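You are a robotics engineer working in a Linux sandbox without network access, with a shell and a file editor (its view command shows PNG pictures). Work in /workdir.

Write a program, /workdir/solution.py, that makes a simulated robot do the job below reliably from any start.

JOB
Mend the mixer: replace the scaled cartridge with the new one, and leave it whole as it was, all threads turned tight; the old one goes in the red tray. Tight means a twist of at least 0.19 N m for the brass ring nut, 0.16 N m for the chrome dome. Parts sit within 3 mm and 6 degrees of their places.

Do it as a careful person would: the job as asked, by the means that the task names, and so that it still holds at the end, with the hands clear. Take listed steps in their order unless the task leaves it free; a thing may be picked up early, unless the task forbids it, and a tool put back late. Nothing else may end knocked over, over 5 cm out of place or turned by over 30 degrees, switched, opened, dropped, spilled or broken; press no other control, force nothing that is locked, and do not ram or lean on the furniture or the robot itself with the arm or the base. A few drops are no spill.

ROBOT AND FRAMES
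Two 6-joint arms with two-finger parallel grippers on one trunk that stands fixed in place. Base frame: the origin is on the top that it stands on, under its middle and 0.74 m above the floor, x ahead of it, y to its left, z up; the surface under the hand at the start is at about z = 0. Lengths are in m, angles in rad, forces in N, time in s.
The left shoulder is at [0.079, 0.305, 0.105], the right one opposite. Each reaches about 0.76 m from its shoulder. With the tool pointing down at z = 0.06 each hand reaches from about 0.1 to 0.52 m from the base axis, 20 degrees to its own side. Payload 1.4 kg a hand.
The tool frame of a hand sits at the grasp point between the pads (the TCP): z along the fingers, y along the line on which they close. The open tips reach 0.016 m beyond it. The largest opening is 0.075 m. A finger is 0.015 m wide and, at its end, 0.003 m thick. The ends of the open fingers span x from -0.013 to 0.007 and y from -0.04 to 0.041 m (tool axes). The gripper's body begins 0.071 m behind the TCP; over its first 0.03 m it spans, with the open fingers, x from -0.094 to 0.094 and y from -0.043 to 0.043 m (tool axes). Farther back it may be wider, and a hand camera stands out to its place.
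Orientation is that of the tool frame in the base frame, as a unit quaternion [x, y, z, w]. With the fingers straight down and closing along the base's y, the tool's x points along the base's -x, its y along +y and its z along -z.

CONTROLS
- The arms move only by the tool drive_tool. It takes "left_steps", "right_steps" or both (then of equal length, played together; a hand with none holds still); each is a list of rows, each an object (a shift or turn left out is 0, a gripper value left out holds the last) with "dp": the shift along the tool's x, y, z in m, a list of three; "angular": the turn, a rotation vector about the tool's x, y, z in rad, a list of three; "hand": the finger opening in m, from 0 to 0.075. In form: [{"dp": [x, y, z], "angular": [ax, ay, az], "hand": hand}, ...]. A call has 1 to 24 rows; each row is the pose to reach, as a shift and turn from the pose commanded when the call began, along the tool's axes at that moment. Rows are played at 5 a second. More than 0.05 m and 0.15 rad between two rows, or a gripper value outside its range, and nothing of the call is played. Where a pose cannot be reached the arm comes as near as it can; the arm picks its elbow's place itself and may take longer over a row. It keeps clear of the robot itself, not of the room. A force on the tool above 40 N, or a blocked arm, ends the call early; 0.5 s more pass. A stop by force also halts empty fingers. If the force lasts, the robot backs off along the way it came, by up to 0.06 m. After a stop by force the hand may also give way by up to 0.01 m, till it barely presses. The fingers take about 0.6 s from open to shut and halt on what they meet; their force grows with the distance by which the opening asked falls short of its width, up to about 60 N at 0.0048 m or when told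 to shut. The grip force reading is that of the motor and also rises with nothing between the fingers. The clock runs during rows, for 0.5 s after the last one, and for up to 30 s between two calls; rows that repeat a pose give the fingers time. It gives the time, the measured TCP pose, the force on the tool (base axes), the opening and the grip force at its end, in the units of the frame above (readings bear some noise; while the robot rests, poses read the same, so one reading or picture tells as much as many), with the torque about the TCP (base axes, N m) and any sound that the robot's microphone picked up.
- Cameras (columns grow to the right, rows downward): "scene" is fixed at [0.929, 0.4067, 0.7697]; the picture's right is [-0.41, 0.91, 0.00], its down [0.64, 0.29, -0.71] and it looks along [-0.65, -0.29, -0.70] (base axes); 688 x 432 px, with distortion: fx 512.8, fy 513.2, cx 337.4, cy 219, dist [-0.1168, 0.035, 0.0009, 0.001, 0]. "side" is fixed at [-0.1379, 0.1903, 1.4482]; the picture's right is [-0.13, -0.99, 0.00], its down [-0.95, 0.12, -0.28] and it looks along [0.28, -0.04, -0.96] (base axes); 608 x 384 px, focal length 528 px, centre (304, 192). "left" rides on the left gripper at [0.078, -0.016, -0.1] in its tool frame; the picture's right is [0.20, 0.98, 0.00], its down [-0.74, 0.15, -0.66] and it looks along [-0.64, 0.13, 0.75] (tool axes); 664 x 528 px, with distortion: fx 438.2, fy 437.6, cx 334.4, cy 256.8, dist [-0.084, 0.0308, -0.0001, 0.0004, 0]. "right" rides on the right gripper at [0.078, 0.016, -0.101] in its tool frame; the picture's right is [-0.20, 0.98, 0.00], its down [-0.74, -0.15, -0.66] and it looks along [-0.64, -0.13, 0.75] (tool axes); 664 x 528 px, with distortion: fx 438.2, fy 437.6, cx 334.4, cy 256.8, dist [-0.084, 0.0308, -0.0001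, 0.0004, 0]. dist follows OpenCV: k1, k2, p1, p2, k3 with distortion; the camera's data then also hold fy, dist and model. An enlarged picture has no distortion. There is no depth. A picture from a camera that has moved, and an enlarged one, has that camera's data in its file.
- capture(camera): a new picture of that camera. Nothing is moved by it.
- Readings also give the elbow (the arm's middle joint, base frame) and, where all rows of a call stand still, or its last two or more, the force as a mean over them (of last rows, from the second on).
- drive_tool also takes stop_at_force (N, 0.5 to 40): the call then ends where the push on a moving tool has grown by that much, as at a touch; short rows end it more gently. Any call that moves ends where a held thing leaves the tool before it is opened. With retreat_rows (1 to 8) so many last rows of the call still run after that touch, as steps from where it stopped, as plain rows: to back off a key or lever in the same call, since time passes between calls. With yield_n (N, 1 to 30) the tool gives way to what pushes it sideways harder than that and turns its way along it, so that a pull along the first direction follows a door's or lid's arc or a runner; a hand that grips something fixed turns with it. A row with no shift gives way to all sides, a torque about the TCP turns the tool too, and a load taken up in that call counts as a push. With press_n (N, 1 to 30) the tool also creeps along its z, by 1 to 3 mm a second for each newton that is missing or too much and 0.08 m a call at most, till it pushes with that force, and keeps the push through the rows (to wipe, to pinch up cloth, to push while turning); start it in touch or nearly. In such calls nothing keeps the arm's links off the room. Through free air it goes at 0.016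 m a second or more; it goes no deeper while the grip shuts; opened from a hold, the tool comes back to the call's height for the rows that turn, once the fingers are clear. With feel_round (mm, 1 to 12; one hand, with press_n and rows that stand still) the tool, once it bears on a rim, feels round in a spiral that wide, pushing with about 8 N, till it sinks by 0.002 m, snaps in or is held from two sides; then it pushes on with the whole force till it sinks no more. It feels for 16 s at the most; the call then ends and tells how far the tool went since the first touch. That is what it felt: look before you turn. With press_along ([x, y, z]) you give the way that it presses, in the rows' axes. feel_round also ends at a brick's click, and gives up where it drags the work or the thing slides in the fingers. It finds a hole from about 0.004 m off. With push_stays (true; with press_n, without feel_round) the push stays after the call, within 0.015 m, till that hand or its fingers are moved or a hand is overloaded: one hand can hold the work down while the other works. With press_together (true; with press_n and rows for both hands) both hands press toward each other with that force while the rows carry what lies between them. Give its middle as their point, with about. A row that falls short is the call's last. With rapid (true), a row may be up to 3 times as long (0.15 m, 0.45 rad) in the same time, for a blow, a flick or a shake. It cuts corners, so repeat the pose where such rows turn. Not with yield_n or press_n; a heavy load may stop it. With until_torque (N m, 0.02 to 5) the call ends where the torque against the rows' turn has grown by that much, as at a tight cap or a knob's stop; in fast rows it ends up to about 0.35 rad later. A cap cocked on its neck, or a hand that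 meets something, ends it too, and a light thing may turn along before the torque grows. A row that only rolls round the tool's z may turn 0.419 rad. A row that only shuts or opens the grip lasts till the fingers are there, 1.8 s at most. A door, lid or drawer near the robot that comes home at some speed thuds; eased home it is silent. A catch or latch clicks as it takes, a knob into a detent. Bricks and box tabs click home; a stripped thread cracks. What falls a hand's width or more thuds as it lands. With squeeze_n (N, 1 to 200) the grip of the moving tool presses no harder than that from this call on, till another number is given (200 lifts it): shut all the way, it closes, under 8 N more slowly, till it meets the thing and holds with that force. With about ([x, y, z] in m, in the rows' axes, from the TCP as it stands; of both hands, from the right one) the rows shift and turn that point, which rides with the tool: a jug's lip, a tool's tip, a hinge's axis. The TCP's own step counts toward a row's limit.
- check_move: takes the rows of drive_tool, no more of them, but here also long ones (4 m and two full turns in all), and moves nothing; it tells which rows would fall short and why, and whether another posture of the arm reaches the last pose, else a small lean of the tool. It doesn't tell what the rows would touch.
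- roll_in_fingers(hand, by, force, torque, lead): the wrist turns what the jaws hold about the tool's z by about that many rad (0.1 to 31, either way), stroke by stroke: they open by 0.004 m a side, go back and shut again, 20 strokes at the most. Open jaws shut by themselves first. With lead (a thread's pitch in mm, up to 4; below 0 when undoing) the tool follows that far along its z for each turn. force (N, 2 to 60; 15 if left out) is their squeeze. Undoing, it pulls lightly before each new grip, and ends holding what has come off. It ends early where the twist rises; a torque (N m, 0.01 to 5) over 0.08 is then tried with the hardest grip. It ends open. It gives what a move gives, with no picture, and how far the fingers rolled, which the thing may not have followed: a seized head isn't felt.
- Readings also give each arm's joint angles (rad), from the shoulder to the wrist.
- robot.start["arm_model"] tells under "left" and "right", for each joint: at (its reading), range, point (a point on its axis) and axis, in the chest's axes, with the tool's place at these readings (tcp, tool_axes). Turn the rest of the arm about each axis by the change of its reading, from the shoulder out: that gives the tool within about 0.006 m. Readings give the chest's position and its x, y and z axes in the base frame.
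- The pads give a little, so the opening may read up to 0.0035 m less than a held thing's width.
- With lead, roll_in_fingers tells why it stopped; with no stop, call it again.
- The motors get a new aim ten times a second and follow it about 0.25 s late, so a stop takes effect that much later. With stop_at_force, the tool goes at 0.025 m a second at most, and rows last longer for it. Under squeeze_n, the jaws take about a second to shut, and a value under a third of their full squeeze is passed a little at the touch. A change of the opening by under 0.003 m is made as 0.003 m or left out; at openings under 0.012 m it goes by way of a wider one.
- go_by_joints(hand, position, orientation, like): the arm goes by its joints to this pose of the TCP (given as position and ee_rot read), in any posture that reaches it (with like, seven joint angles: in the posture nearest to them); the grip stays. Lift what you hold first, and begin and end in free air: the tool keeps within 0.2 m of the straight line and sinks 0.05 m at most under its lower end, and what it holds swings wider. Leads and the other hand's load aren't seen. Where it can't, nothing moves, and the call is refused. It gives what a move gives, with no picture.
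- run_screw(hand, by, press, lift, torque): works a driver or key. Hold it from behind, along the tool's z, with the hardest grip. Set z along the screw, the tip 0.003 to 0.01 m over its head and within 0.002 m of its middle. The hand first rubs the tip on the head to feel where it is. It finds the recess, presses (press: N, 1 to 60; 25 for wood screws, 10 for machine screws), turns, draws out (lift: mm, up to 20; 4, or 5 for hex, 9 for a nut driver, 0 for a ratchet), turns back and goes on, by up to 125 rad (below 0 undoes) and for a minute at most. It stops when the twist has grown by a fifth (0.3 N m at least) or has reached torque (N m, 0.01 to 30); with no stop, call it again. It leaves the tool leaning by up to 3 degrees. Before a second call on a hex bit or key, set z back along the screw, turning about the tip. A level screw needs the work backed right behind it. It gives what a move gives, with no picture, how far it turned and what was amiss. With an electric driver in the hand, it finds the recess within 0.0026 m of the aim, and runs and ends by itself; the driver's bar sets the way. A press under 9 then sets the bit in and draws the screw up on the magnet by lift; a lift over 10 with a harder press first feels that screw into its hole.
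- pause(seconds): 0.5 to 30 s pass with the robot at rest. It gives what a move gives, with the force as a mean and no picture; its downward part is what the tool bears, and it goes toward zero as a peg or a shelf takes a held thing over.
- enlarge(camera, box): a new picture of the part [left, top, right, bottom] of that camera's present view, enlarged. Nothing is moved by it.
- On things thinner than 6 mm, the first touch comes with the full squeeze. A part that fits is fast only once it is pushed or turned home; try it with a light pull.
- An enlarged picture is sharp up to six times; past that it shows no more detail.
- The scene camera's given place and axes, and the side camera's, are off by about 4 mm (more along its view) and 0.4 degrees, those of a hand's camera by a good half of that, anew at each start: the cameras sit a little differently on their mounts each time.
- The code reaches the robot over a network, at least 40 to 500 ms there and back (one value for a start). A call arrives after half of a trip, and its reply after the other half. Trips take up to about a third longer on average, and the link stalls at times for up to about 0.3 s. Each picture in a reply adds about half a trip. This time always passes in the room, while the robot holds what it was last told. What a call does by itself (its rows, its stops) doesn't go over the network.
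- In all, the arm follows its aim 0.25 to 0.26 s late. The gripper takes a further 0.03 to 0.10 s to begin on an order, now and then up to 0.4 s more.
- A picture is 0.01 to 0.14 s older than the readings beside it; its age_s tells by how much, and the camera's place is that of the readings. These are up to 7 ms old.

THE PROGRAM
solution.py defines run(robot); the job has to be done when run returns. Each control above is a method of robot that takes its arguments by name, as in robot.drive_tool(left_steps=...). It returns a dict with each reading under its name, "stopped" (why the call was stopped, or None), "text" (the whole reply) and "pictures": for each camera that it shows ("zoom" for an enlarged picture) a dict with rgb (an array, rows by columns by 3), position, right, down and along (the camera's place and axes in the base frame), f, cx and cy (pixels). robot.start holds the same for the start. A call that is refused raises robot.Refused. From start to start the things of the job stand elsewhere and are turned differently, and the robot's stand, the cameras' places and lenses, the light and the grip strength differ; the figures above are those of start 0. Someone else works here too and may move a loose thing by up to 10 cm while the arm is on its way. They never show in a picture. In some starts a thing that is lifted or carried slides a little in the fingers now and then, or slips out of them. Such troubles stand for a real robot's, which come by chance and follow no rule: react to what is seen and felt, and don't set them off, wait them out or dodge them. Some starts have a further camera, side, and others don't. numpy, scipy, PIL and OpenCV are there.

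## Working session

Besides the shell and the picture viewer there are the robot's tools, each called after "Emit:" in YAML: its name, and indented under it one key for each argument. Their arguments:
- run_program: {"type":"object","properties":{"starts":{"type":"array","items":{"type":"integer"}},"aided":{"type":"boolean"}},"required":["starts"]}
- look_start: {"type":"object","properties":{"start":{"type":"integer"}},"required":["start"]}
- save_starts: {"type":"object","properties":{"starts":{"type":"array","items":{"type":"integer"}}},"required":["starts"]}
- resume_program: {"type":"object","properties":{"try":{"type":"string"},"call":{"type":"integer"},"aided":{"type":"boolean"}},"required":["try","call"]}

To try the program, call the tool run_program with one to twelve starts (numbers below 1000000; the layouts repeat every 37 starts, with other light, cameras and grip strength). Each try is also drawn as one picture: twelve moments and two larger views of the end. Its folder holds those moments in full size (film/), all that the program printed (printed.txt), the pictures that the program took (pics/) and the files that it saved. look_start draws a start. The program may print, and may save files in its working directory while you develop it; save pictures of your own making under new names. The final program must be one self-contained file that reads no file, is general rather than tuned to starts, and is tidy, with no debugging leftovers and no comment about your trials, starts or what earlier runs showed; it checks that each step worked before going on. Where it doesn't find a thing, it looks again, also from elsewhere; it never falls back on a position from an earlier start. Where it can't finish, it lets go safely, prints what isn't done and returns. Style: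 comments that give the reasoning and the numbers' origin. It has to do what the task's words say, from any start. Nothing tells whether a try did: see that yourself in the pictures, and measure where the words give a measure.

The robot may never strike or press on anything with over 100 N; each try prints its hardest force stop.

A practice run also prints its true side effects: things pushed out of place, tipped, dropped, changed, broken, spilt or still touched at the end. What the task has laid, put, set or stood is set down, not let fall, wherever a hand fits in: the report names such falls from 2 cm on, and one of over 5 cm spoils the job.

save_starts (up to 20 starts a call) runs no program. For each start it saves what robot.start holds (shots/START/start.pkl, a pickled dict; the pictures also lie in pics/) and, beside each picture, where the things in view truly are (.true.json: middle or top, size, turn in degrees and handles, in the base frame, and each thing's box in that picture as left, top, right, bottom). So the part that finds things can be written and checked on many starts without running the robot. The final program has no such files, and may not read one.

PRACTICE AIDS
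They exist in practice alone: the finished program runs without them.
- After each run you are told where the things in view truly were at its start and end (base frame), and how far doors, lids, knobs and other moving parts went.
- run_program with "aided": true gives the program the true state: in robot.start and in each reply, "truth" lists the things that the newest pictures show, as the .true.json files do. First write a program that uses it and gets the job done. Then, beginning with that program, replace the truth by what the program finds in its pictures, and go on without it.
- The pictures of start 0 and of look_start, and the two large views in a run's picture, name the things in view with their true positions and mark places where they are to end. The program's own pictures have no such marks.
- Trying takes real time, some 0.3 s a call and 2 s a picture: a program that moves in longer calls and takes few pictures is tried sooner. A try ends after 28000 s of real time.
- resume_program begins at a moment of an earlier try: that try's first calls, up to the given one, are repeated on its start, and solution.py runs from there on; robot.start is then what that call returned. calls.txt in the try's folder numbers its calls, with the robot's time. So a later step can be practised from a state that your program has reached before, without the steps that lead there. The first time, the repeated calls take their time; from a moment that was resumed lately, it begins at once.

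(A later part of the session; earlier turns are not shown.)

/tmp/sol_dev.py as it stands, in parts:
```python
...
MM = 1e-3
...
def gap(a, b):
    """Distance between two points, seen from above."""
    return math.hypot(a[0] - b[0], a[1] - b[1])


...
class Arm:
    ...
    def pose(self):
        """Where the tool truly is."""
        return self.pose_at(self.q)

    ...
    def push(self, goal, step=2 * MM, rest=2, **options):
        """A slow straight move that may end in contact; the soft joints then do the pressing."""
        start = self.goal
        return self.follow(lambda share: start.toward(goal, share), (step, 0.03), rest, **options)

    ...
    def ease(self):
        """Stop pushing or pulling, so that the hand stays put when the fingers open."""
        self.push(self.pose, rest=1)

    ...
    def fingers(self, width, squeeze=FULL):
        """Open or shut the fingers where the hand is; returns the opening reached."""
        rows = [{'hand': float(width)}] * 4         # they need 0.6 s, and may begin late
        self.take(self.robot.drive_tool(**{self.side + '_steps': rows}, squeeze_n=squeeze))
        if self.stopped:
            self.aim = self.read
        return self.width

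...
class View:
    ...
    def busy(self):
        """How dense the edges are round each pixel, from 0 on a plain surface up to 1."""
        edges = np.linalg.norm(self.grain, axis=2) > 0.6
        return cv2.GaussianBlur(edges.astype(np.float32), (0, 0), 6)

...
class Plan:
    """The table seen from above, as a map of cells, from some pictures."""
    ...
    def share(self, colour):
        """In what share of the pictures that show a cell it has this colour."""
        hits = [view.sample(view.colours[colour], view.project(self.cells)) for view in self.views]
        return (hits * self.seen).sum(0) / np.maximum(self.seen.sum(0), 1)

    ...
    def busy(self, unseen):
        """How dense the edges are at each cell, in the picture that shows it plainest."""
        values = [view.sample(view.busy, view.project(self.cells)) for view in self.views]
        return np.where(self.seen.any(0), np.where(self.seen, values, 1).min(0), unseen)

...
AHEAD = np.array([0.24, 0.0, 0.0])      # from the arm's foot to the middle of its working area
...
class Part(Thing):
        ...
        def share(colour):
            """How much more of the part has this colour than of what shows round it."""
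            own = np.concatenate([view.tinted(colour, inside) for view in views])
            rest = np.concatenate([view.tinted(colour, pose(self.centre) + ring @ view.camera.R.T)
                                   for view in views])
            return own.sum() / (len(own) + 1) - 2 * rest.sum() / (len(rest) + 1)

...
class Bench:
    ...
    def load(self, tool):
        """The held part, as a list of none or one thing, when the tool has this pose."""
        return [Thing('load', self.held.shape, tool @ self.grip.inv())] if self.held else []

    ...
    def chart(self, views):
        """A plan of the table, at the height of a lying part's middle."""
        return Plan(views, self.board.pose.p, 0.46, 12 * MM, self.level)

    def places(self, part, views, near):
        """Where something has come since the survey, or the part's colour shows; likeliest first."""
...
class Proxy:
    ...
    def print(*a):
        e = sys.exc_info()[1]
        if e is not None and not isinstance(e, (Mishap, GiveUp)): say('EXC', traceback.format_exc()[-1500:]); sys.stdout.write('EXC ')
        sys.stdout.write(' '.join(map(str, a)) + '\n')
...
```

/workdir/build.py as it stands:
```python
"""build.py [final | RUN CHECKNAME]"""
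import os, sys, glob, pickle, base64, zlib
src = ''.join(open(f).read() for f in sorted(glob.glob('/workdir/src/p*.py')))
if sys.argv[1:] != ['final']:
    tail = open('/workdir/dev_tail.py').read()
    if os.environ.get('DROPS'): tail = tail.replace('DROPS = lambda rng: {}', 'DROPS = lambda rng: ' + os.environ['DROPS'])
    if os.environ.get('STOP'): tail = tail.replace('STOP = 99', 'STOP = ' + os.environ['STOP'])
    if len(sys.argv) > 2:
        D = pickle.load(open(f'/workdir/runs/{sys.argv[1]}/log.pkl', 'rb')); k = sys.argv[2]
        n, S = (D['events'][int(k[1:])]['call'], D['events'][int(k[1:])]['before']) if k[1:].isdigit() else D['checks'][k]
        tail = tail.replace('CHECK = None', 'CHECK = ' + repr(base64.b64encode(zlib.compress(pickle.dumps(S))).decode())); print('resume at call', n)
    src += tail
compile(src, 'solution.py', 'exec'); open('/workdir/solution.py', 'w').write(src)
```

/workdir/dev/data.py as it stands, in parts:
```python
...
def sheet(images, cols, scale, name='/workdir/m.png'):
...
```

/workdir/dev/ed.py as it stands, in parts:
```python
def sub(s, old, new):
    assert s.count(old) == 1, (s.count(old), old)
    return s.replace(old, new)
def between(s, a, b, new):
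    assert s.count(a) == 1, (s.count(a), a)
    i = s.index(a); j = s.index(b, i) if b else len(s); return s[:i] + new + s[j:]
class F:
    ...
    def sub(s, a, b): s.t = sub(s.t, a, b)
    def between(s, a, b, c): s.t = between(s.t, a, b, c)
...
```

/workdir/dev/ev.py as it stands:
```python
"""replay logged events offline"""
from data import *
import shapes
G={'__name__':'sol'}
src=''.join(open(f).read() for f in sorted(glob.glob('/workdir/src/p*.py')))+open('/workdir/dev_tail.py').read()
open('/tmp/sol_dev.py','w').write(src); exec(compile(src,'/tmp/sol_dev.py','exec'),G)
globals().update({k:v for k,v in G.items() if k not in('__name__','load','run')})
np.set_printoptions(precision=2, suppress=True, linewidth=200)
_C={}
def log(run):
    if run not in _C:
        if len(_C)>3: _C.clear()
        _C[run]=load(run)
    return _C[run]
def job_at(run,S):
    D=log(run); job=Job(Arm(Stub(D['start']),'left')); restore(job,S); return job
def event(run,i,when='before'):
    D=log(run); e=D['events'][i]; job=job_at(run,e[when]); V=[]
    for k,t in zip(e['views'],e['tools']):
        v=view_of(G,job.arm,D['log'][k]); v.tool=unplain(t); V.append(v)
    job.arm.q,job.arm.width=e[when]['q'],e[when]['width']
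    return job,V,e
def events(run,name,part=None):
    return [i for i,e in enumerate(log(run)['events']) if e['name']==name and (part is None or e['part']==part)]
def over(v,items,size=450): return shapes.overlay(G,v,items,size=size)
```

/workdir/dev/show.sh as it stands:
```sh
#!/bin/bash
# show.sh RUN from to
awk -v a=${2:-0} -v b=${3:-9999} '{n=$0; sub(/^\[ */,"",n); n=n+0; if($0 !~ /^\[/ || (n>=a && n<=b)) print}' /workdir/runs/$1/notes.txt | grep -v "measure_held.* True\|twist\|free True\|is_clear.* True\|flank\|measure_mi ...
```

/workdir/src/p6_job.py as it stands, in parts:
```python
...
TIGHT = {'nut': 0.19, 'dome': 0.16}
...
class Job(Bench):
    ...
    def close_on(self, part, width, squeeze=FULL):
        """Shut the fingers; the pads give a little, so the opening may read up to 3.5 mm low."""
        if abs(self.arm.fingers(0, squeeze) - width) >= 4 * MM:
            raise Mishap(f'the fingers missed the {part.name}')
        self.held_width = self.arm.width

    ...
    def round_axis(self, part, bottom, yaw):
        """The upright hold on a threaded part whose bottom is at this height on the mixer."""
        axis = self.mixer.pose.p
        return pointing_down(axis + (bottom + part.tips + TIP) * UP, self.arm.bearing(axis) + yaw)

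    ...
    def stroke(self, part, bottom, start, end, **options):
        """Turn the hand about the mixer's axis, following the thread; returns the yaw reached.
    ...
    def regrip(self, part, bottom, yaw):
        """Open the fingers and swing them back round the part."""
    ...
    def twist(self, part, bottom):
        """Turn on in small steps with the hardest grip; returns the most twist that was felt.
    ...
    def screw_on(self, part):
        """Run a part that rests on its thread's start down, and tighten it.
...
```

```bash
cd /workdir/dev && cat > e103.py <<'EOF'
from ed import F
with F('p6') as f:
    f.sub('''TIGHT = {'nut': 0.19, 'dome': 0.16}
''','''TIGHT = {'nut': 0.19, 'dome': 0.16}
OVERREAD = 2            # times that twist is to be read, as the wrist's friction adds up to half of it
''')
    f.between('''    def twist(self, part, bottom):''','''    def screw_on(self, part):''','''    def twist(self, part, bottom):
        """Turn on in small steps with the hardest grip, till the thread is tight; returns the twist.

        The wrist's idle friction is in the reading, so it is first read with open fingers.  One
        reading scatters by 0.05 N m, so only what is felt in two steps running counts.
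        """
        arm, start, felt = self.arm, 0.5, [0.0]
        self.regrip(part, bottom, start + 0.3)
        self.stroke(part, bottom, start + 0.3, start, rest=2)
        idle = arm.torque[2]
        self.close_on(part, part.width)
        for yaw in start - 0.025 * np.arange(1, 29):      # a step tightens it by 0.02 N m
            arm.push(self.round_axis(part, bottom - 0.5 * MM, yaw), rest=1)
            felt.append(arm.torque[2] - idle)
            if min(felt[-2:]) > OVERREAD * TIGHT[part.kind]:
                break
        arm.ease()
        return min(felt[-2:])

''')
    f.sub("self.twist(part, bottom) > TIGHT[part.kind] + 0.08:", "self.twist(part, bottom) > OVERREAD * TIGHT[part.kind]:")
EOF
python e103.py; cat ed.py; grep -n -A42 "def twist" ../src/p6_job.py; sed -n 1,14p ../src/p6_job.py
```

```text
def sub(s, old, new):
    assert s.count(old) == 1, (s.count(old), old)
    return s.replace(old, new)
def between(s, a, b, new):
    assert s.count(a) == 1, (s.count(a), a)
    i = s.index(a); j = s.index(b, i) if b else len(s); return s[:i] + new + s[j:]
class F:
    def __init__(s, name):
        import glob; s.path = glob.glob(f'/workdir/src/{name}*.py')[0] if not name.endswith('.py') else '/workdir/' + name
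    def __enter__(s): s.t = open(s.path).read(); return s
    def sub(s, a, b): s.t = sub(s.t, a, b)
    def between(s, a, b, c): s.t = between(s.t, a, b, c)
    def __exit__(s, e, *a):
        if e is None: open(s.path, 'w').write(s.t)
567:    def twist(self, part, bottom):
568-        """Turn on in small steps with the hardest grip, till the thread is tight; returns the twist.
569-
570-        The wrist's idle friction is in the reading, so it is first read with open fingers.  One
571-        reading scatters by 0.05 N m, so only what is felt in two steps running counts.
572-        """
573-        arm, start, felt = self.arm, 0.5, [0.0]
574-        self.regrip(part, bottom, start + 0.3)
575-        self.stroke(part, bottom, start + 0.3, start, rest=2)
576-        idle = arm.torque[2]
577-        self.close_on(part, part.width)
578-        for yaw in start - 0.025 * np.arange(1, 29):      # a step tightens it by 0.02 N m
579-            arm.push(self.round_axis(part, bottom - 0.5 * MM, yaw), rest=1)
580-            felt.append(arm.torque[2] - idle)
581-            if min(felt[-2:]) > OVERREAD * TIGHT[part.kind]:
582-                break
583-        arm.ease()
584-        return min(felt[-2:])
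585-
586-    def screw_on(self, part):
587-        """Run a part that rests on its thread's start down, and tighten it.
588-
589-        The hand leads the thread by 1 mm, a push of 3 N, so that it takes.  A stop on torque may be
590-        mere friction, so each is tried by `twist`; a thread that is tight too soon is crossed.
591-        """
592-        arm, seat, turned = self.arm, SEATS[part.kind] * MM, 0.0
593-        arm.move(self.round_axis(part, RESTS[part.kind] * MM, self.hand_yaw()), step=0.005)
594-        while turned < TURNS[part.kind] + 3:
595-            bottom = max(RESTS[part.kind] * MM - turned * LEAD, seat)
596-            self.regrip(part, bottom, STROKE)
597-            self.close_on(part, part.width, RUNNING)
598-            reached = self.stroke(part, bottom - 1 * MM, STROKE, -STROKE, until_torque=0.22)
599-            turned += max(STROKE - reached, 0.5) / (2 * math.pi)
600-            if arm.stopped and self.twist(part, bottom) > OVERREAD * TIGHT[part.kind]:
601-                if turned < TURNS[part.kind] - 0.75:
602-                    raise Mishap(f'the {part.name} is tight before it is home')
603-                arm.fingers(part.width + 16 * MM)
604-                return
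605-        raise Mishap(f'the {part.name} does not get tight')
606-
607-    # ------------------------------------------------------------------------ taking apart
608-
609-    def vantage(self, tool):


# ---------------------------------------------------------------------------- the job

# The threads: their pitch, the turns from start to seat, and the twist asked for, in N m.
LEAD = 1.5 * MM
TURNS = {'nut': 3.0, 'dome': 1.5}
TIGHT = {'nut': 0.19, 'dome': 0.16}
OVERREAD = 2            # times that twist is to be read, as the wrist's friction adds up to half of it
STROKE = 1.6            # how far the hand turns to each side of the arm's bearing; its stop is at 2.1
RUNNING = 40            # the squeeze for a loose thread, in N: light enough to let the part centre
# How far up its axis a toppled part is gripped, in mm: where its bulk is.
WAIST = {'cartridge': 16.0, 'nut': 5.0, 'dome': 4.0, 'lever': 11.0}
# Where a part is tried in turn if it does not go on, in mm.  The pictures place it to about
```

```bash
cd /workdir/dev && cat > e104.py <<'EOF'
from ed import F
with F('p6') as f:
    f.sub("OVERREAD = 2            # times that twist is to be read, as the wrist's friction adds up to half of it",
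          "OVERREAD = 2            # the wrist's friction adds up to half to a twist, so twice as much is asked")
EOF
python e104.py; cd ..; dev/show.sh 049_start197 240 900 190 | tail -42; dev/show.sh 052_start224 170 480 150 | grep -v "closed\|press from -"
```

```text
[246] press from -> short -1.5 lag -1.5 F=0.8 w=35.0 
[250] closed w=8.6 T[-107. 207. 10.] y177 t0
[252] ! heard: thud stopped in row 4 slip
[252] RECOVER [' row 4 slip'] w=0.0 z=210 T[-189. 199. -8.] y-58 t90
[263] e22 places new v43 3 [] d=[-187.1 204.5 21.1] ; d=[ -2.7 146.7 35.1] ; d=[-296.4 193.2 21.1] | T[-189. 199. -8.] y-58 t90
[269] e23 recognise new v46 0.65 [] M[-160. 219. 19.5] y121 t90 | T[-189. 199. -8.] y-58 t90
[272] pick new pad [ 0. 0. 16.] z [ 9.5 -1.2 3. ] access 1.00
[276] e24 measure new v47 True [0.58] M[-160.8 218.5 20. ] y122 t90 | T[-189. 199. -8.] y-58 t90
[282] press from -> short 0.3 lag 0.3 F=1.1 w=48.4 
[285] closed w=33.7 T[-189. 200. -9.] y-59 t90
[288] DROP fit_new 14 27
[289] ! heard: thud
[289] RECOVER ['injected drop'] w=0.0 z=182 T[ 18. 439. -8.] y-77 t90
[301] e25 places new v51 3 [] d=[ -3.7 145.9 35.1] ; d=[-142.8 6.5 27.8] ; d=[-69.8 -45.1 43.8] | T[ 18. 439. -8.] y-77 t90
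[307] e26 recognise new v54 0.28 [] M[ 23. 150. 14.] y-174 t1 | T[ 18. 439. -8.] y-77 t90
[314] e27 recognise new v57 -0.01 [] M[-101.8 1.3 76.4] y-175 t151 | T[ 18. 439. -8.] y-77 t90
[320] e28 recognise new v60 0.03 [] M[26.8 1.6 86.6] y12 t44 | T[ 18. 439. -8.] y-77 t90
[327] e29 recognise new v63 -0.03 [] M[-86.5 14.4 111.4] y-102 t137 | T[ 18. 439. -8.] y-77 t90
[343] e30 places new v70 12 [] d=[ -4.2 146. 35.1] ; d=[133.8 320.7 21.1] ; d=[ 94.9 144.6 31.1] | T[ 18. 439. -8.] y-77 t90
[350] e31 recognise new v73 0.31 [] M[ 23.6 150.1 14.2] y180 t1 | T[ 18. 439. -8.] y-77 t90
[357] e32 recognise new v76 -0.03 [] M[ 82.4 304.2 10.9] y-125 t60 | T[ 18. 439. -8.] y-77 t90
[364] e33 recognise new v79 -0.01 [] M[ 79.7 145.1 25.4] y-178 t58 | T[ 18. 439. -8.] y-77 t90
[371] e34 recognise new v82 0.07 [] M[ 0.2 2.1 149.8] y126 t152 | T[ 18. 439. -8.] y-77 t90
[378] e35 recognise new v85 0.02 [] M[-112.5 -4.6 103.8] y-3 t105 | T[ 18. 439. -8.] y-77 t90
[387] e36 places new v89 4 [] d=[ -2.2 142. 35.1] ; d=[ 50.1 171.7 35.1] ; d=[-147.4 -9.3 24.4] | T[ 18. 439. -8.] y-77 t90
[393] e37 recognise new v92 0.35 [] M[ 24.4 151.5 11.3] y-172 t2 | T[ 18. 439. -8.] y-77 t90
[399] e38 recognise new v95 0.25 [] M[ 23.2 150.8 13.5] y-177 t1 | T[ 18. 439. -8.] y-77 t90
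[406] e39 recognise new v98 -0.04 [] M[-126.2 55. 18.1] y-12 t91 | T[ 18. 439. -8.] y-77 t90
[413] e40 recognise new v101 0.01 [] M[ -1.9 135.6 62.5] y-111 t134 | T[ 18. 439. -8.] y-77 t90
[419] e41 recognise new v104 0.02 [] M[ 14.5 -16.6 90.3] y-52 t45 | T[ 18. 439. -8.] y-77 t90
[426] e42 recognise new v107 -0.01 [] M[-111.5 -1.6 99.4] y-16 t105 | T[ 18. 439. -8.] y-77 t90
[442] e43 places new v114 10 [] d=[ -1.4 140.8 35.1] ; d=[-34.2 95.2 31.1] ; d=[ 76.9 362.6 21.1] | T[ 18. 439. -8.] y-77 t90
[448] e44 recognise new v117 0.27 [] M[ 24. 151.5 13.9] y-177 t1 | T[ 18. 439. -8.] y-77 t90
[454] e45 recognise new v120 -0.02 [] M[-0.3 93.6 24.8] y-78 t61 | T[ 18. 439. -8.] y-77 t90
[460] e46 recognise new v123 -0.04 [] M[ 67.7 336.8 1.3] y-180 t14 | T[ 18. 439. -8.] y-77 t90
[466] e47 recognise new v126 0.14 [] M[-79.1 -0.1 25.4] y169 t86 | T[ 18. 439. -8.] y-77 t90
[473] e48 recognise new v129 -0.06 [] M[-145.9 -159.3 11.9] y30 t88 | T[ 18. 439. -8.] y-77 t90
[479] e49 recognise new v132 -0.01 [] M[ 2.4 15.7 101.4] y78 t45 | T[ 18. 439. -8.] y-77 t90
[485] e50 recognise new v135 0.01 [] M[-18.4 4.4 87.8] y-101 t92 | T[ 18. 439. -8.] y-77 t90
[485] RECOVER ['injected drop'] w=75.0 z=275 -
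[174] e13 tray_stayed v26 True [] 
[179] press from M[-20.3 198.4 23.3] y49 t0 | T[-23. 195.9 20. ] y49 t1 -> short 3.7 lag 3.7 F=14.0 w=8.5 T[-24. 196.9 14. ] y49 t0
[183] e14 measure old v27 True [0.47] M[-20.2 200.2 15.1] y49 t0 | T[-24. 196.9 14. ] y49 t0
[183] == fit new cartridge t=None cpu=34
[189] e15 measure new v28 True [0.48] M[-185.7 197.9 12.5] y-162 t0 | T[-189. 194.9 10. ] y-158 t0
[193] e16 measure new v29 True [0.51] M[-185.3 198. 13.3] y-158 t0 | T[-189. 194.9 10. ] y-158 t0
[193] key True M[-185.3 198. 13.3] y-158 t0 T[-189. 194.9 10. ] y-158 t0
[196] pick new pad [-0. -0. 68.7] z [ 3.4 -0. -9.4] access 1.00
[201] e17 measure new v30 True [0.48] M[-185.2 199. 11.1] y-158 t0 | T[-189. 194.9 10. ] y-158 t0
[213] ! heard: thud stopped in row 17 slip
[213] RECOVER [' row 17 slip'] w=0.0 z=214 T[-146. 113.9 4. ] y142 t90
[224] e18 places new v34 2 [] d=[-137.2 120.1 31.1] ; d=[-46. 190.3 35.1] | T[-145. 111.9 5. ] y142 t90
[231] e19 recognise new v37 0.66 [] M[-111.9 135.6 29. ] y139 t90 | T[-145. 111.9 5. ] y142 t90
[234] pick new pad [ 0. 0. 16.] z [ 9.9 -1.2 -0. ] access 1.00
[238] e20 measure new v38 True [0.6] M[-113.4 135.2 32. ] y142 t90 | T[-145. 111.9 5. ] y142 t90
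[259] press from M[-158.1 268.7 34.8] y-138 t90 | T[-148. 231.9 9. ] y-138 t90 -> short 3.7 lag 3.7 F=9.9 w=34.9 T[-149. 231.9 4. ] y-138 t90
[262] pick new pad [-0. -0. 53.] z [ 6.9 -0.8 -7.2] access 1.00
[268] e23 measure new v40 True [0.5] M[-160.4 268.5 29. ] y-138 t90 | T[-149. 231.9 4. ] y-137 t90
[289] press from M[-147.8 233.6 16.3] y154 t0 | T[-152. 230.9 12. ] y178 t1 -> short 5.5 lag 5.7 F=7.1 w=23.8 T[-149. 231.9 10. ] y178 t0
[299] e26 measure new v42 True [0.49] M[-144.8 235.5 12.9] y154 t0 | T[-148. 232.9 10. ] y178 t0
[303] e27 measure new v43 True [0.45] M[-144.4 235.4 13. ] y178 t0 | T[-148. 232.9 10. ] y178 t0
[307] e28 measure new v44 True [0.43] M[-144.6 235.4 12.2] y178 t0 | T[-148. 232.9 10. ] y178 t0
[311] e29 measure new v45 True [0.33] M[-144.2 235.8 13.2] y178 t0 | T[-148. 232.9 10. ] y178 t0
[311] key True M[-144.2 235.8 13.2] y178 t0 T[-148. 232.9 10. ] y178 t0
[311] pick new pad [-0. -0. 68.7] z [ 0. 3.4 -9.4] access 1.00
[316] e30 measure new v46 True [0.49] M[-144.2 236.2 11. ] y178 t0 | T[-148. 232.9 10. ] y178 t0
[328] ! stopped in row 4 slip
[328] RECOVER [' row 4 slip'] w=0.0 z=210 T[-119. 180.9 3. ] y-133 t90
[340] e31 places new v50 3 [] d=[-120.3 191. 31.1] ; d=[-47.4 194.4 35.1] ; d=[-104.6 43.2 31.1] | T[-119. 180.9 3. ] y-133 t90
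[346] e32 recognise new v53 0.63 [] M[-133.5 216.9 28.6] y44 t91 | T[-119. 180.9 3. ] y-133 t90
[346] pick new pad [ 0. 0. 16.] z [9.7 2.5 0. ] access 1.00
[350] e33 measure new v54 True [0.61] M[-130.8 214.5 30.5] y44 t90 | T[-119. 180.9 3. ] y-133 t90
[368] press from M[-154. 270. 33.2] y34 t90 | T[-149. 231.9 6. ] y-145 t90 -> short 3.7 lag 3.7 F=7.0 w=33.7 T[-148. 232.9 3. ] y-145 t90
[371] pick new pad [-0. 0. 53.] z [ 6.7 1.7 -7.2] access 0.94
[377] e36 measure new v56 True [0.46] M[-153.5 272.3 28.8] y35 t90 | T[-148. 233.9 3. ] y-145 t90
[389] ! stopped in row 4 slip
[389] RECOVER [' row 4 slip'] w=0.0 z=159 T[-148. 249.9 10. ] y164 t0
[402] e37 places new v60 3 [] d=[-145.1 253.6 30.6] ; d=[-47. 192.6 35.1] ; d=[-349. 143.6 21.1] | T[-148. 249.9 10. ] y164 t0
[408] e38 recognise new v63 0.62 [] M[-144.9 253.9 9.6] y-163 t0 | T[-148. 249.9 10. ] y164 t0
[412] e39 measure new v64 True [0.44] M[-144.3 252.3 12.7] y-163 t0 | T[-148. 249.9 10. ] y164 t0
[416] e40 measure new v65 True [0.45] M[-143.8 251.7 12.8] y163 t0 | T[-148. 249.9 10. ] y164 t0
[420] e41 measure new v66 True [0.39] M[-144. 252.2 12.5] y163 t0 | T[-148. 249.9 10. ] y164 t0
[424] e42 measure new v67 True [0.37] M[-144.7 253.4 12.8] y159 t0 | T[-148. 249.9 10. ] y164 t0
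[424] key True M[-144.7 253.4 12.8] y163 t0 T[-148. 249.9 10. ] y164 t0
[424] pick new pad [ 0. 0. 68.7] z [-3.4 0. -9.4] access 0.94
[430] e43 measure new v68 True [0.6] M[-144.3 252.1 11.6] y163 t0 | T[-148. 249.9 10. ] y164 t0
[457] press from M[ -0.3 0.3 123.1] y-0 t0 | T[ -0. -1.1 120. ] y0 t0 -> short 5.6 lag 5.6 F=12.5 w=8.5 T[-1. -1.1 99. ] y0 t1
[473] press from M[ 0. -0.3 101.7] y-0 t1 | T[-1. -1.1 99. ] y0 t1 -> short 9.9 lag 9.9 F=18.4 w=8.5 T[-0. -1.1 76. ] y0 t0
[476] == fit ring nut t=981.3 cpu=78
[476] pick nut pad [ 0. -0. 18.7] z [ 3.3 0.9 -9.4] access 1.00
[480] e46 measure nut v70 True [0.55] M[-150.9 -225.8 11.6] y124 t0 | T[-150. -227.1 10. ] y135 t0
```

```bash
cd /workdir/dev && cat > e105.py <<'EOF'
from ed import F
with F('p5') as f:
    f.sub('''        """A plan of the table, at the height of a lying part's middle."""
        return Plan(views, self.board.pose.p, 0.46, 12 * MM, self.level)''','''        """A plan of the table in the arm's reach, at the height of a lying part's middle."""
        return Plan(views, self.foot + AHEAD, REACH, 12 * MM, self.level)''')
    f.sub("0.08 < gap(point, self.foot) < 0.5 and","0.08 < gap(point, self.foot) < REACH and")
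    f.sub('''HOVER = 0.05  ''','''REACH = 0.5                             # how far from its foot the arm can pick things up
HOVER = 0.05  ''')
    f.sub('''        The near search covers the 0.1 m by which a part may be moved or roll, and the part itself.
''','''        The near search covers the 0.1 m by which a part may be moved or roll, and the part itself;
        the far ones cover the board with its surroundings, and at last all that is in reach.
''')
    f.sub('''        for seed, (middle, reach) in enumerate([(near, 0.18), (self.board.pose.p, 0.4)] * 2):
''','''        areas = (near, 0.18), (self.board.pose.p, 0.4), (near, 0.18), (self.foot + AHEAD, REACH)
        for seed, (middle, reach) in enumerate(areas):
''')
EOF
python e105.py; cat > d69.py <<'EOF'
from ev import *
import glob
for d in sorted(glob.glob('/workdir/runs/052_start*')+glob.glob('/workdir/runs/048_start*')):
    r=d.split('/')[-1]
    i=events(r,'places')[0]; job,V,e=event(r,i,'before')
    plan=job.chart(V); job.first_sight=1.5*plan.busy(0.06)-0.25*plan.share('green')
    P=job.places(job.new,V,job.board.pose.p)
    print(r,len(P),len(e['result']),np.round(np.linalg.norm(P[0]-e['result'][0])*1e3,1), P[1][:2] if len(P)>1 else '')
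EOF
python d69.py; awk 'length>105' ../src/*.py
```

```text
048_start183 2 2 0.2 [0.32 0.17]
048_start184 3 3 0.6 [0.35 0.22]
048_start185 1 1 0.5 
048_start186 2 3 0.3 [0.3  0.41]
048_start187 1 1 1.1 
048_start188 1 1 0.2 
048_start189 1 1 0.2 
048_start190 1 1 0.2 
048_start191 1 1 0.7 
048_start192 2 2 0.4 [0.37 0.22]
048_start193 1 1 1.5 
048_start194 2 2 0.6 [0.36 0.27]
052_start208 2 2 0.4 [0.3  0.21]
052_start219 2 2 2.2 [0.3  0.21]
052_start220 4 3 0.4 [0.31 0.21]
052_start221 1 1 1.4 
052_start222 2 2 0.4 [0.26 0.54]
052_start223 1 1 0.7 
052_start224 1 1 0.7 
052_start225 2 2 0.5 [0.3  0.17]
052_start226 1 1 0.7 
052_start227 1 1 0.8 
052_start228 1 1 0.5 
052_start229 2 2 0.9 [0.37 0.22]
```

```bash
cd /workdir/dev && cat > mkcheck.py <<'EOF'
"""mkcheck.py RUN EVENT NAME: store a checkpoint with first_sight recomputed for the present chart"""
from ev import *
import sys,pickle
r,k,name=sys.argv[1:4]
D=log(r); i=events(r,'places')[0]; job,V,e=event(r,i,'before')
plan=job.chart(V); first=np.round((1.5*plan.busy(0.06)-0.25*plan.share('green'))*100).astype(np.int16)
path=f'/workdir/runs/{r}/log.pkl'; D=pickle.load(open(path,'rb'))
n,S=(D['events'][int(k[1:])]['call'],D['events'][int(k[1:])]['before']) if k[1:].isdigit() else D['checks'][k]
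D['checks'][name]=(n,dict(S,first=first)); pickle.dump(D,open(path,'wb'))
EOF
python mkcheck.py 049_start197 e25 far; cd ..; python build.py 049_start197 far
```

```text
resume at call 301
```

Emit:
resume_program:
  try: "049_start197"
  call: 301
  aided: true

```text
start 197: the program ran to its end; ended at 1018 s after 315 calls; force stops 0; side effects: bm nut was dropped, not set down; bm new was dropped, not set down; picture: runs/054_start197/film.png
truly, at the start (base frame, m): new cartridge middle [0.228, 0.402, 0.047], turned -3.0 degrees; chrome dome middle [0.335, 0.195, 0.126], turned -180.0 degrees; tap lever middle [0.299, 0.195, 0.152], turned -180.0 degrees; scrap top [0.36, 0.345, 0.014], turned -90.0 degrees; red tray middle [0.36, 0.345, 0.023], turned -90.0 degrees; basin mixer middle [0.317, 0.195, 0.064], turned -180.0 degrees; tap board middle [0.32, 0.12, 0.005], turned -90.0 degrees; basin mixer leaflet middle [0.574, -0.143, 0.133], turned -87.0 degrees; yellow t-shirt middle [0.49, 0.532, 0.022], its own corners (two of the hem, then the upper outer ends) [[0.513, 0.481, 0.003], [0.484, 0.536, 0.002], [0.552, 0.564, 0.001], [0.375, 0.488, 0.002]], the middle of its top edge [0.455, 0.577, 0.002], 22% lying open
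truly, at the end (base frame, m): new cartridge middle [0.335, 0.194, 0.113], turned 180.0 degrees; chrome dome middle [0.335, 0.195, 0.126], turned 19.0 degrees; tap lever middle [0.298, 0.194, 0.152], turned -179.0 degrees; scaled cartridge middle [0.359, 0.343, 0.051], turned -164.0 degrees; scrap top [0.36, 0.345, 0.014], turned -90.0 degrees; basin mixer leaflet middle [0.574, -0.143, 0.133], turned -87.0 degrees; basin mixer middle [0.317, 0.195, 0.064], turned 180.0 degrees; tap board middle [0.32, 0.12, 0.005], turned -90.0 degrees; red tray middle [0.36, 0.345, 0.023], turned -90.0 degrees
The mixer is mended.
calls 315 views 22 real 734 cpu 23
```

```bash
cd /workdir && dev/show.sh 054_start197 0 110 170 | head -24; grep "twist" runs/054_start197/notes.txt
```

```text
[ 0] drops {}
[ 0] == fit new cartridge t=0 cpu=1
[ 10] e0 places new v3 2 [] d=[ 26.6 450.2 21.1] ; d=[ -3.4 145. 35.1] | T[ 18. 439. -8.] y-77 t90
[ 17] e1 recognise new v6 0.68 [] M[ 52.4 451. 18. ] y105 t90 | T[ 18. 439. -8.] y-77 t90
[ 17] pick new pad [ 0. -0. 53.] z [ 6.9 -1.3 -7.2] access 1.00
[ 21] e2 measure new v7 True [0.51] M[ 51. 450. 17.8] y103 t90 | T[ 18. 439. -8.] y-77 t90
[ 28] press from -> short -0.1 lag -0.0 F=1.4 w=37.0 
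[ 32] closed w=23.3 T[ 18. 440. -9.] y-78 t90
[ 41] press from M[-105.7 155.8 17.4] y106 t0 | T[-108. 152. 10.] y-29 t1 -> short 9.0 lag 4.3 F=4.8 w=23.1 T[-107. 150. 10.] y-29 t0
[ 51] e5 measure new v9 True [0.4] M[-108.2 150.7 12.5] y106 t0 | T[-107. 149. 10.] y-29 t0
[ 55] e6 measure new v10 True [0.37] M[-107.7 150.6 12.6] y150 t0 | T[-107. 149. 10.] y-29 t0
[ 59] e7 measure new v11 True [0.47] M[-107.6 149.5 13.1] y150 t0 | T[-107. 149. 10.] y-29 t0
[ 63] e8 measure new v12 True [0.4] M[-107.6 151. 12.2] y150 t0 | T[-107. 149. 10.] y-29 t0
[ 63] key True M[-107.6 151. 12.2] y-26 t0 T[-107. 149. 10.] y-29 t0
[ 66] pick new pad [ 0. -0. 68.7] z [-3.4 0. -9.4] access 1.00
[ 71] e9 measure new v13 True [0.52] M[-106.8 150.6 11.3] y-26 t0 | T[-107. 149. 10.] y-29 t0
[ 77] press from -> short -0.4 lag -0.4 F=1.5 w=35.0 
[ 81] closed w=8.6 T[-107. 149. 10.] y-28 t0
[103] press from M[ 0.3 0.2 121.7] y0 t0 | T[ -1. -1. 121.] y0 t0 -> short 3.4 lag 3.4 F=11.4 w=8.4 T[ 0. -1. 98.] y0 t1
[202]   twist 0.41 true nut d=[  0.   0. 112.] yaw=174 tilt=0
[269]   twist 0.37 true dome d=[  0.   0. 118.] yaw=-161 tilt=0
```

```bash
cd /workdir && python - <<'EOF'
import glob,re,collections
C=collections.Counter(); n=0
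for f in sorted(glob.glob('runs/0[345]*_start*/notes.txt')):
    L=open(f).read().split('\n')
    if any('== remove lever' in l for l in L): n+=1
    step=None
    for l in L:
        if '== ' in l: step=' '.join(l.split('==')[1].split()[:2])
        if 'RECOVER' in l and ('left the tool' in l or 'slipped' in l): C[step]+=1
print(n,C)
EOF
```

```text
120 Counter({'fit new': 11, 'remove ring': 8, 'fit lever': 7, 'remove lever': 6, 'fit ring': 5, 'fetch lever': 3, 'remove chrome': 2})
```

```bash
cd /workdir && dev/show.sh 049_start206 150 290 170 | head -22; cd dev; cat > d70.py <<'EOF'
from ev import *
r='049_start206'
I=events(r,'recognise','old'); ims=[]
for i in I:
    e=log(r)['events'][i]
    if e['args'][0][2]>0.1 and gap(e['args'][0],e['before']['poses']['mixer'][0])<0.03:
        job,V,e=event(r,i); print(i,e['args'],e['result'][0],e['truth'].get('old'))
        ims+=[cv2.resize(v.rgb,(400,318)) for v in V]
sheet(ims[:6],3,1)
EOF
python d70.py
```

```text
[156] press from M[ -3.3 -143.4 17.2] y154 t1 | T[ -4. -145.1 14. ] y166 t1 -> short 3.7 lag 3.8 F=10.0 w=35.0 T[ -4. -144.1 10. ] y165 t0
[159] == remove scaled cartridge t=302.0 cpu=21
[171] closed w=8.5 T[-0. -1.1 76. ] y1 t1
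[172] DROP remove_old M[ -0.7 -1. 126. ] y-0 t0
[173] RECOVER ['injected drop'] w=0.0 z=203 T[-13. 3.9 97. ] y8 t31
[184] e12 places old v29 15 [] d=[-56.9 -15.4 39. ] ; d=[62.8 21. 41.6] ; d=[ -26.5 -148.9 31.1] | T[-13. 3.9 97. ] y8 t31
[190] e13 recognise old v32 0.22 [] M[-91. -19.7 37.3] y101 t89 | T[-13. 3.9 97. ] y8 t31
[197] e14 recognise old v35 0.23 [] M[-15.7 3.1 182.4] y16 t179 | T[-13. 3.9 97. ] y8 t31
[203] e15 recognise old v38 0.18 [] M[-58.2 51.9 128.6] y-11 t149 | T[-13. 3.9 97. ] y8 t31
[210] e16 recognise old v41 0.23 [] M[75.1 10.1 34.3] y48 t88 | T[-13. 3.9 97. ] y8 t31
[226] e17 places old v48 14 [] d=[-18.4 -60.5 34.3] ; d=[ -27.6 -150.8 31.1] ; d=[56.5 -8.3 43.8] | T[-13. 3.9 97. ] y8 t31
[233] e18 recognise old v51 0.14 [] M[-33.2 -93.7 86.3] y76 t168 | T[-13. 3.9 97. ] y8 t31
[240] e19 recognise old v54 0.17 [] M[-11.5 -19.4 136.7] y117 t104 | T[-13. 3.9 97. ] y8 t31
[247] e20 recognise old v57 0.17 [] M[-86. 21.2 85.6] y-77 t46 | T[-13. 3.9 97. ] y8 t31
[254] e21 recognise old v60 0.22 [] M[ -0.4 -145.2 2.5] y16 t16 | T[-13. 3.9 97. ] y8 t31
[261] e22 recognise old v63 0.16 [] M[ 61.4 -27.3 36.4] y-91 t90 | T[-13. 3.9 97. ] y8 t31
[271] e23 places old v67 14 [] d=[-71.6 -1.2 38.1] ; d=[ 71.6 198. 28.9] ; d=[ -26.1 -145.6 31.1] | T[-13. 3.9 97. ] y8 t31
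[278] e24 recognise old v70 0.25 [] M[-90.9 12.5 40.4] y166 t79 | T[-13. 3.9 97. ] y8 t31
[285] e25 recognise old v73 0.21 [] M[ 7.7 -21.7 110.7] y-34 t44 | T[-13. 3.9 97. ] y8 t31
14 [array([0.38, 0.25, 0.14])] 0.23293142312952364 {'name': 'scaled cartridge', 'centre': [0.369, 0.251, 0.139], 'size': [0.035, 0.037, 0.073], 'yaw': 169.0, 'tilt': 31, 'foot_top_z': [0.097, 0.18]}
19 [array([0.38, 0.25, 0.14])] 0.16981318444114635 {'name': 'scaled cartridge', 'centre': [0.369, 0.251, 0.139], 'size': [0.035, 0.037, 0.073], 'yaw': 169.0, 'tilt': 31, 'foot_top_z': [0.097, 0.18]}
25 [array([0.38, 0.25, 0.14])] 0.21311575263836194 {'name': 'scaled cartridge', 'centre': [0.369, 0.251, 0.139], 'size': [0.035, 0.037, 0.073], 'yaw': 169.0, 'tilt': 31, 'foot_top_z': [0.097, 0.18]}
32 [array([0.38, 0.25, 0.14])] 0.21541003537049722 {'name': 'scaled cartridge', 'centre': [0.369, 0.251, 0.139], 'size': [0.035, 0.037, 0.073], 'yaw': 169.0, 'tilt': 31, 'foot_top_z': [0.097, 0.18]}
```

View /workdir/m.png

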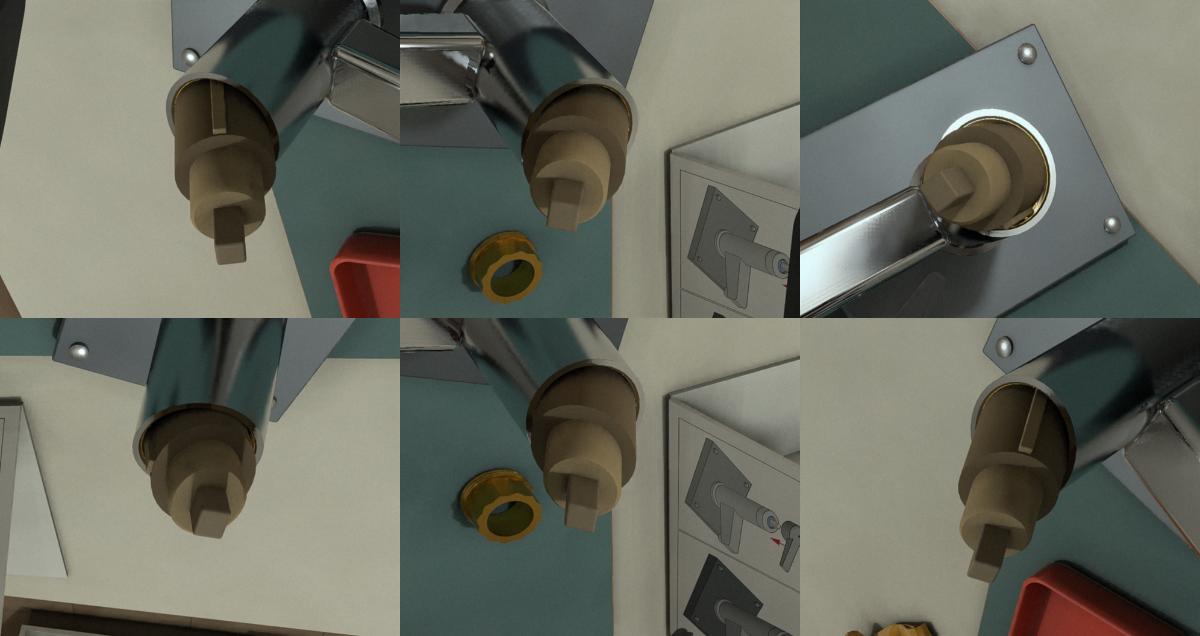

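```bash
cd /workdir; ls; python build.py final; wc -l solution.py; grep -n -i "truth" solution.py; awk 'length>105' solution.py | head; python -c "import ast;ast.parse(open('solution.py').read())"
```

```text
build.py
c1.py
c2.py
c3.py
dev
dev_common.py
dev_tail.py
lib1.py
lib2.py
m.png
m2.png
mk.py
mock.py
mont.py
old
pics
runs
shots
solution.py
src
start0
t1.py
tab.py
vis.py
x12.pkl
x13.pkl
x14.pkl
2669 solution.py
```

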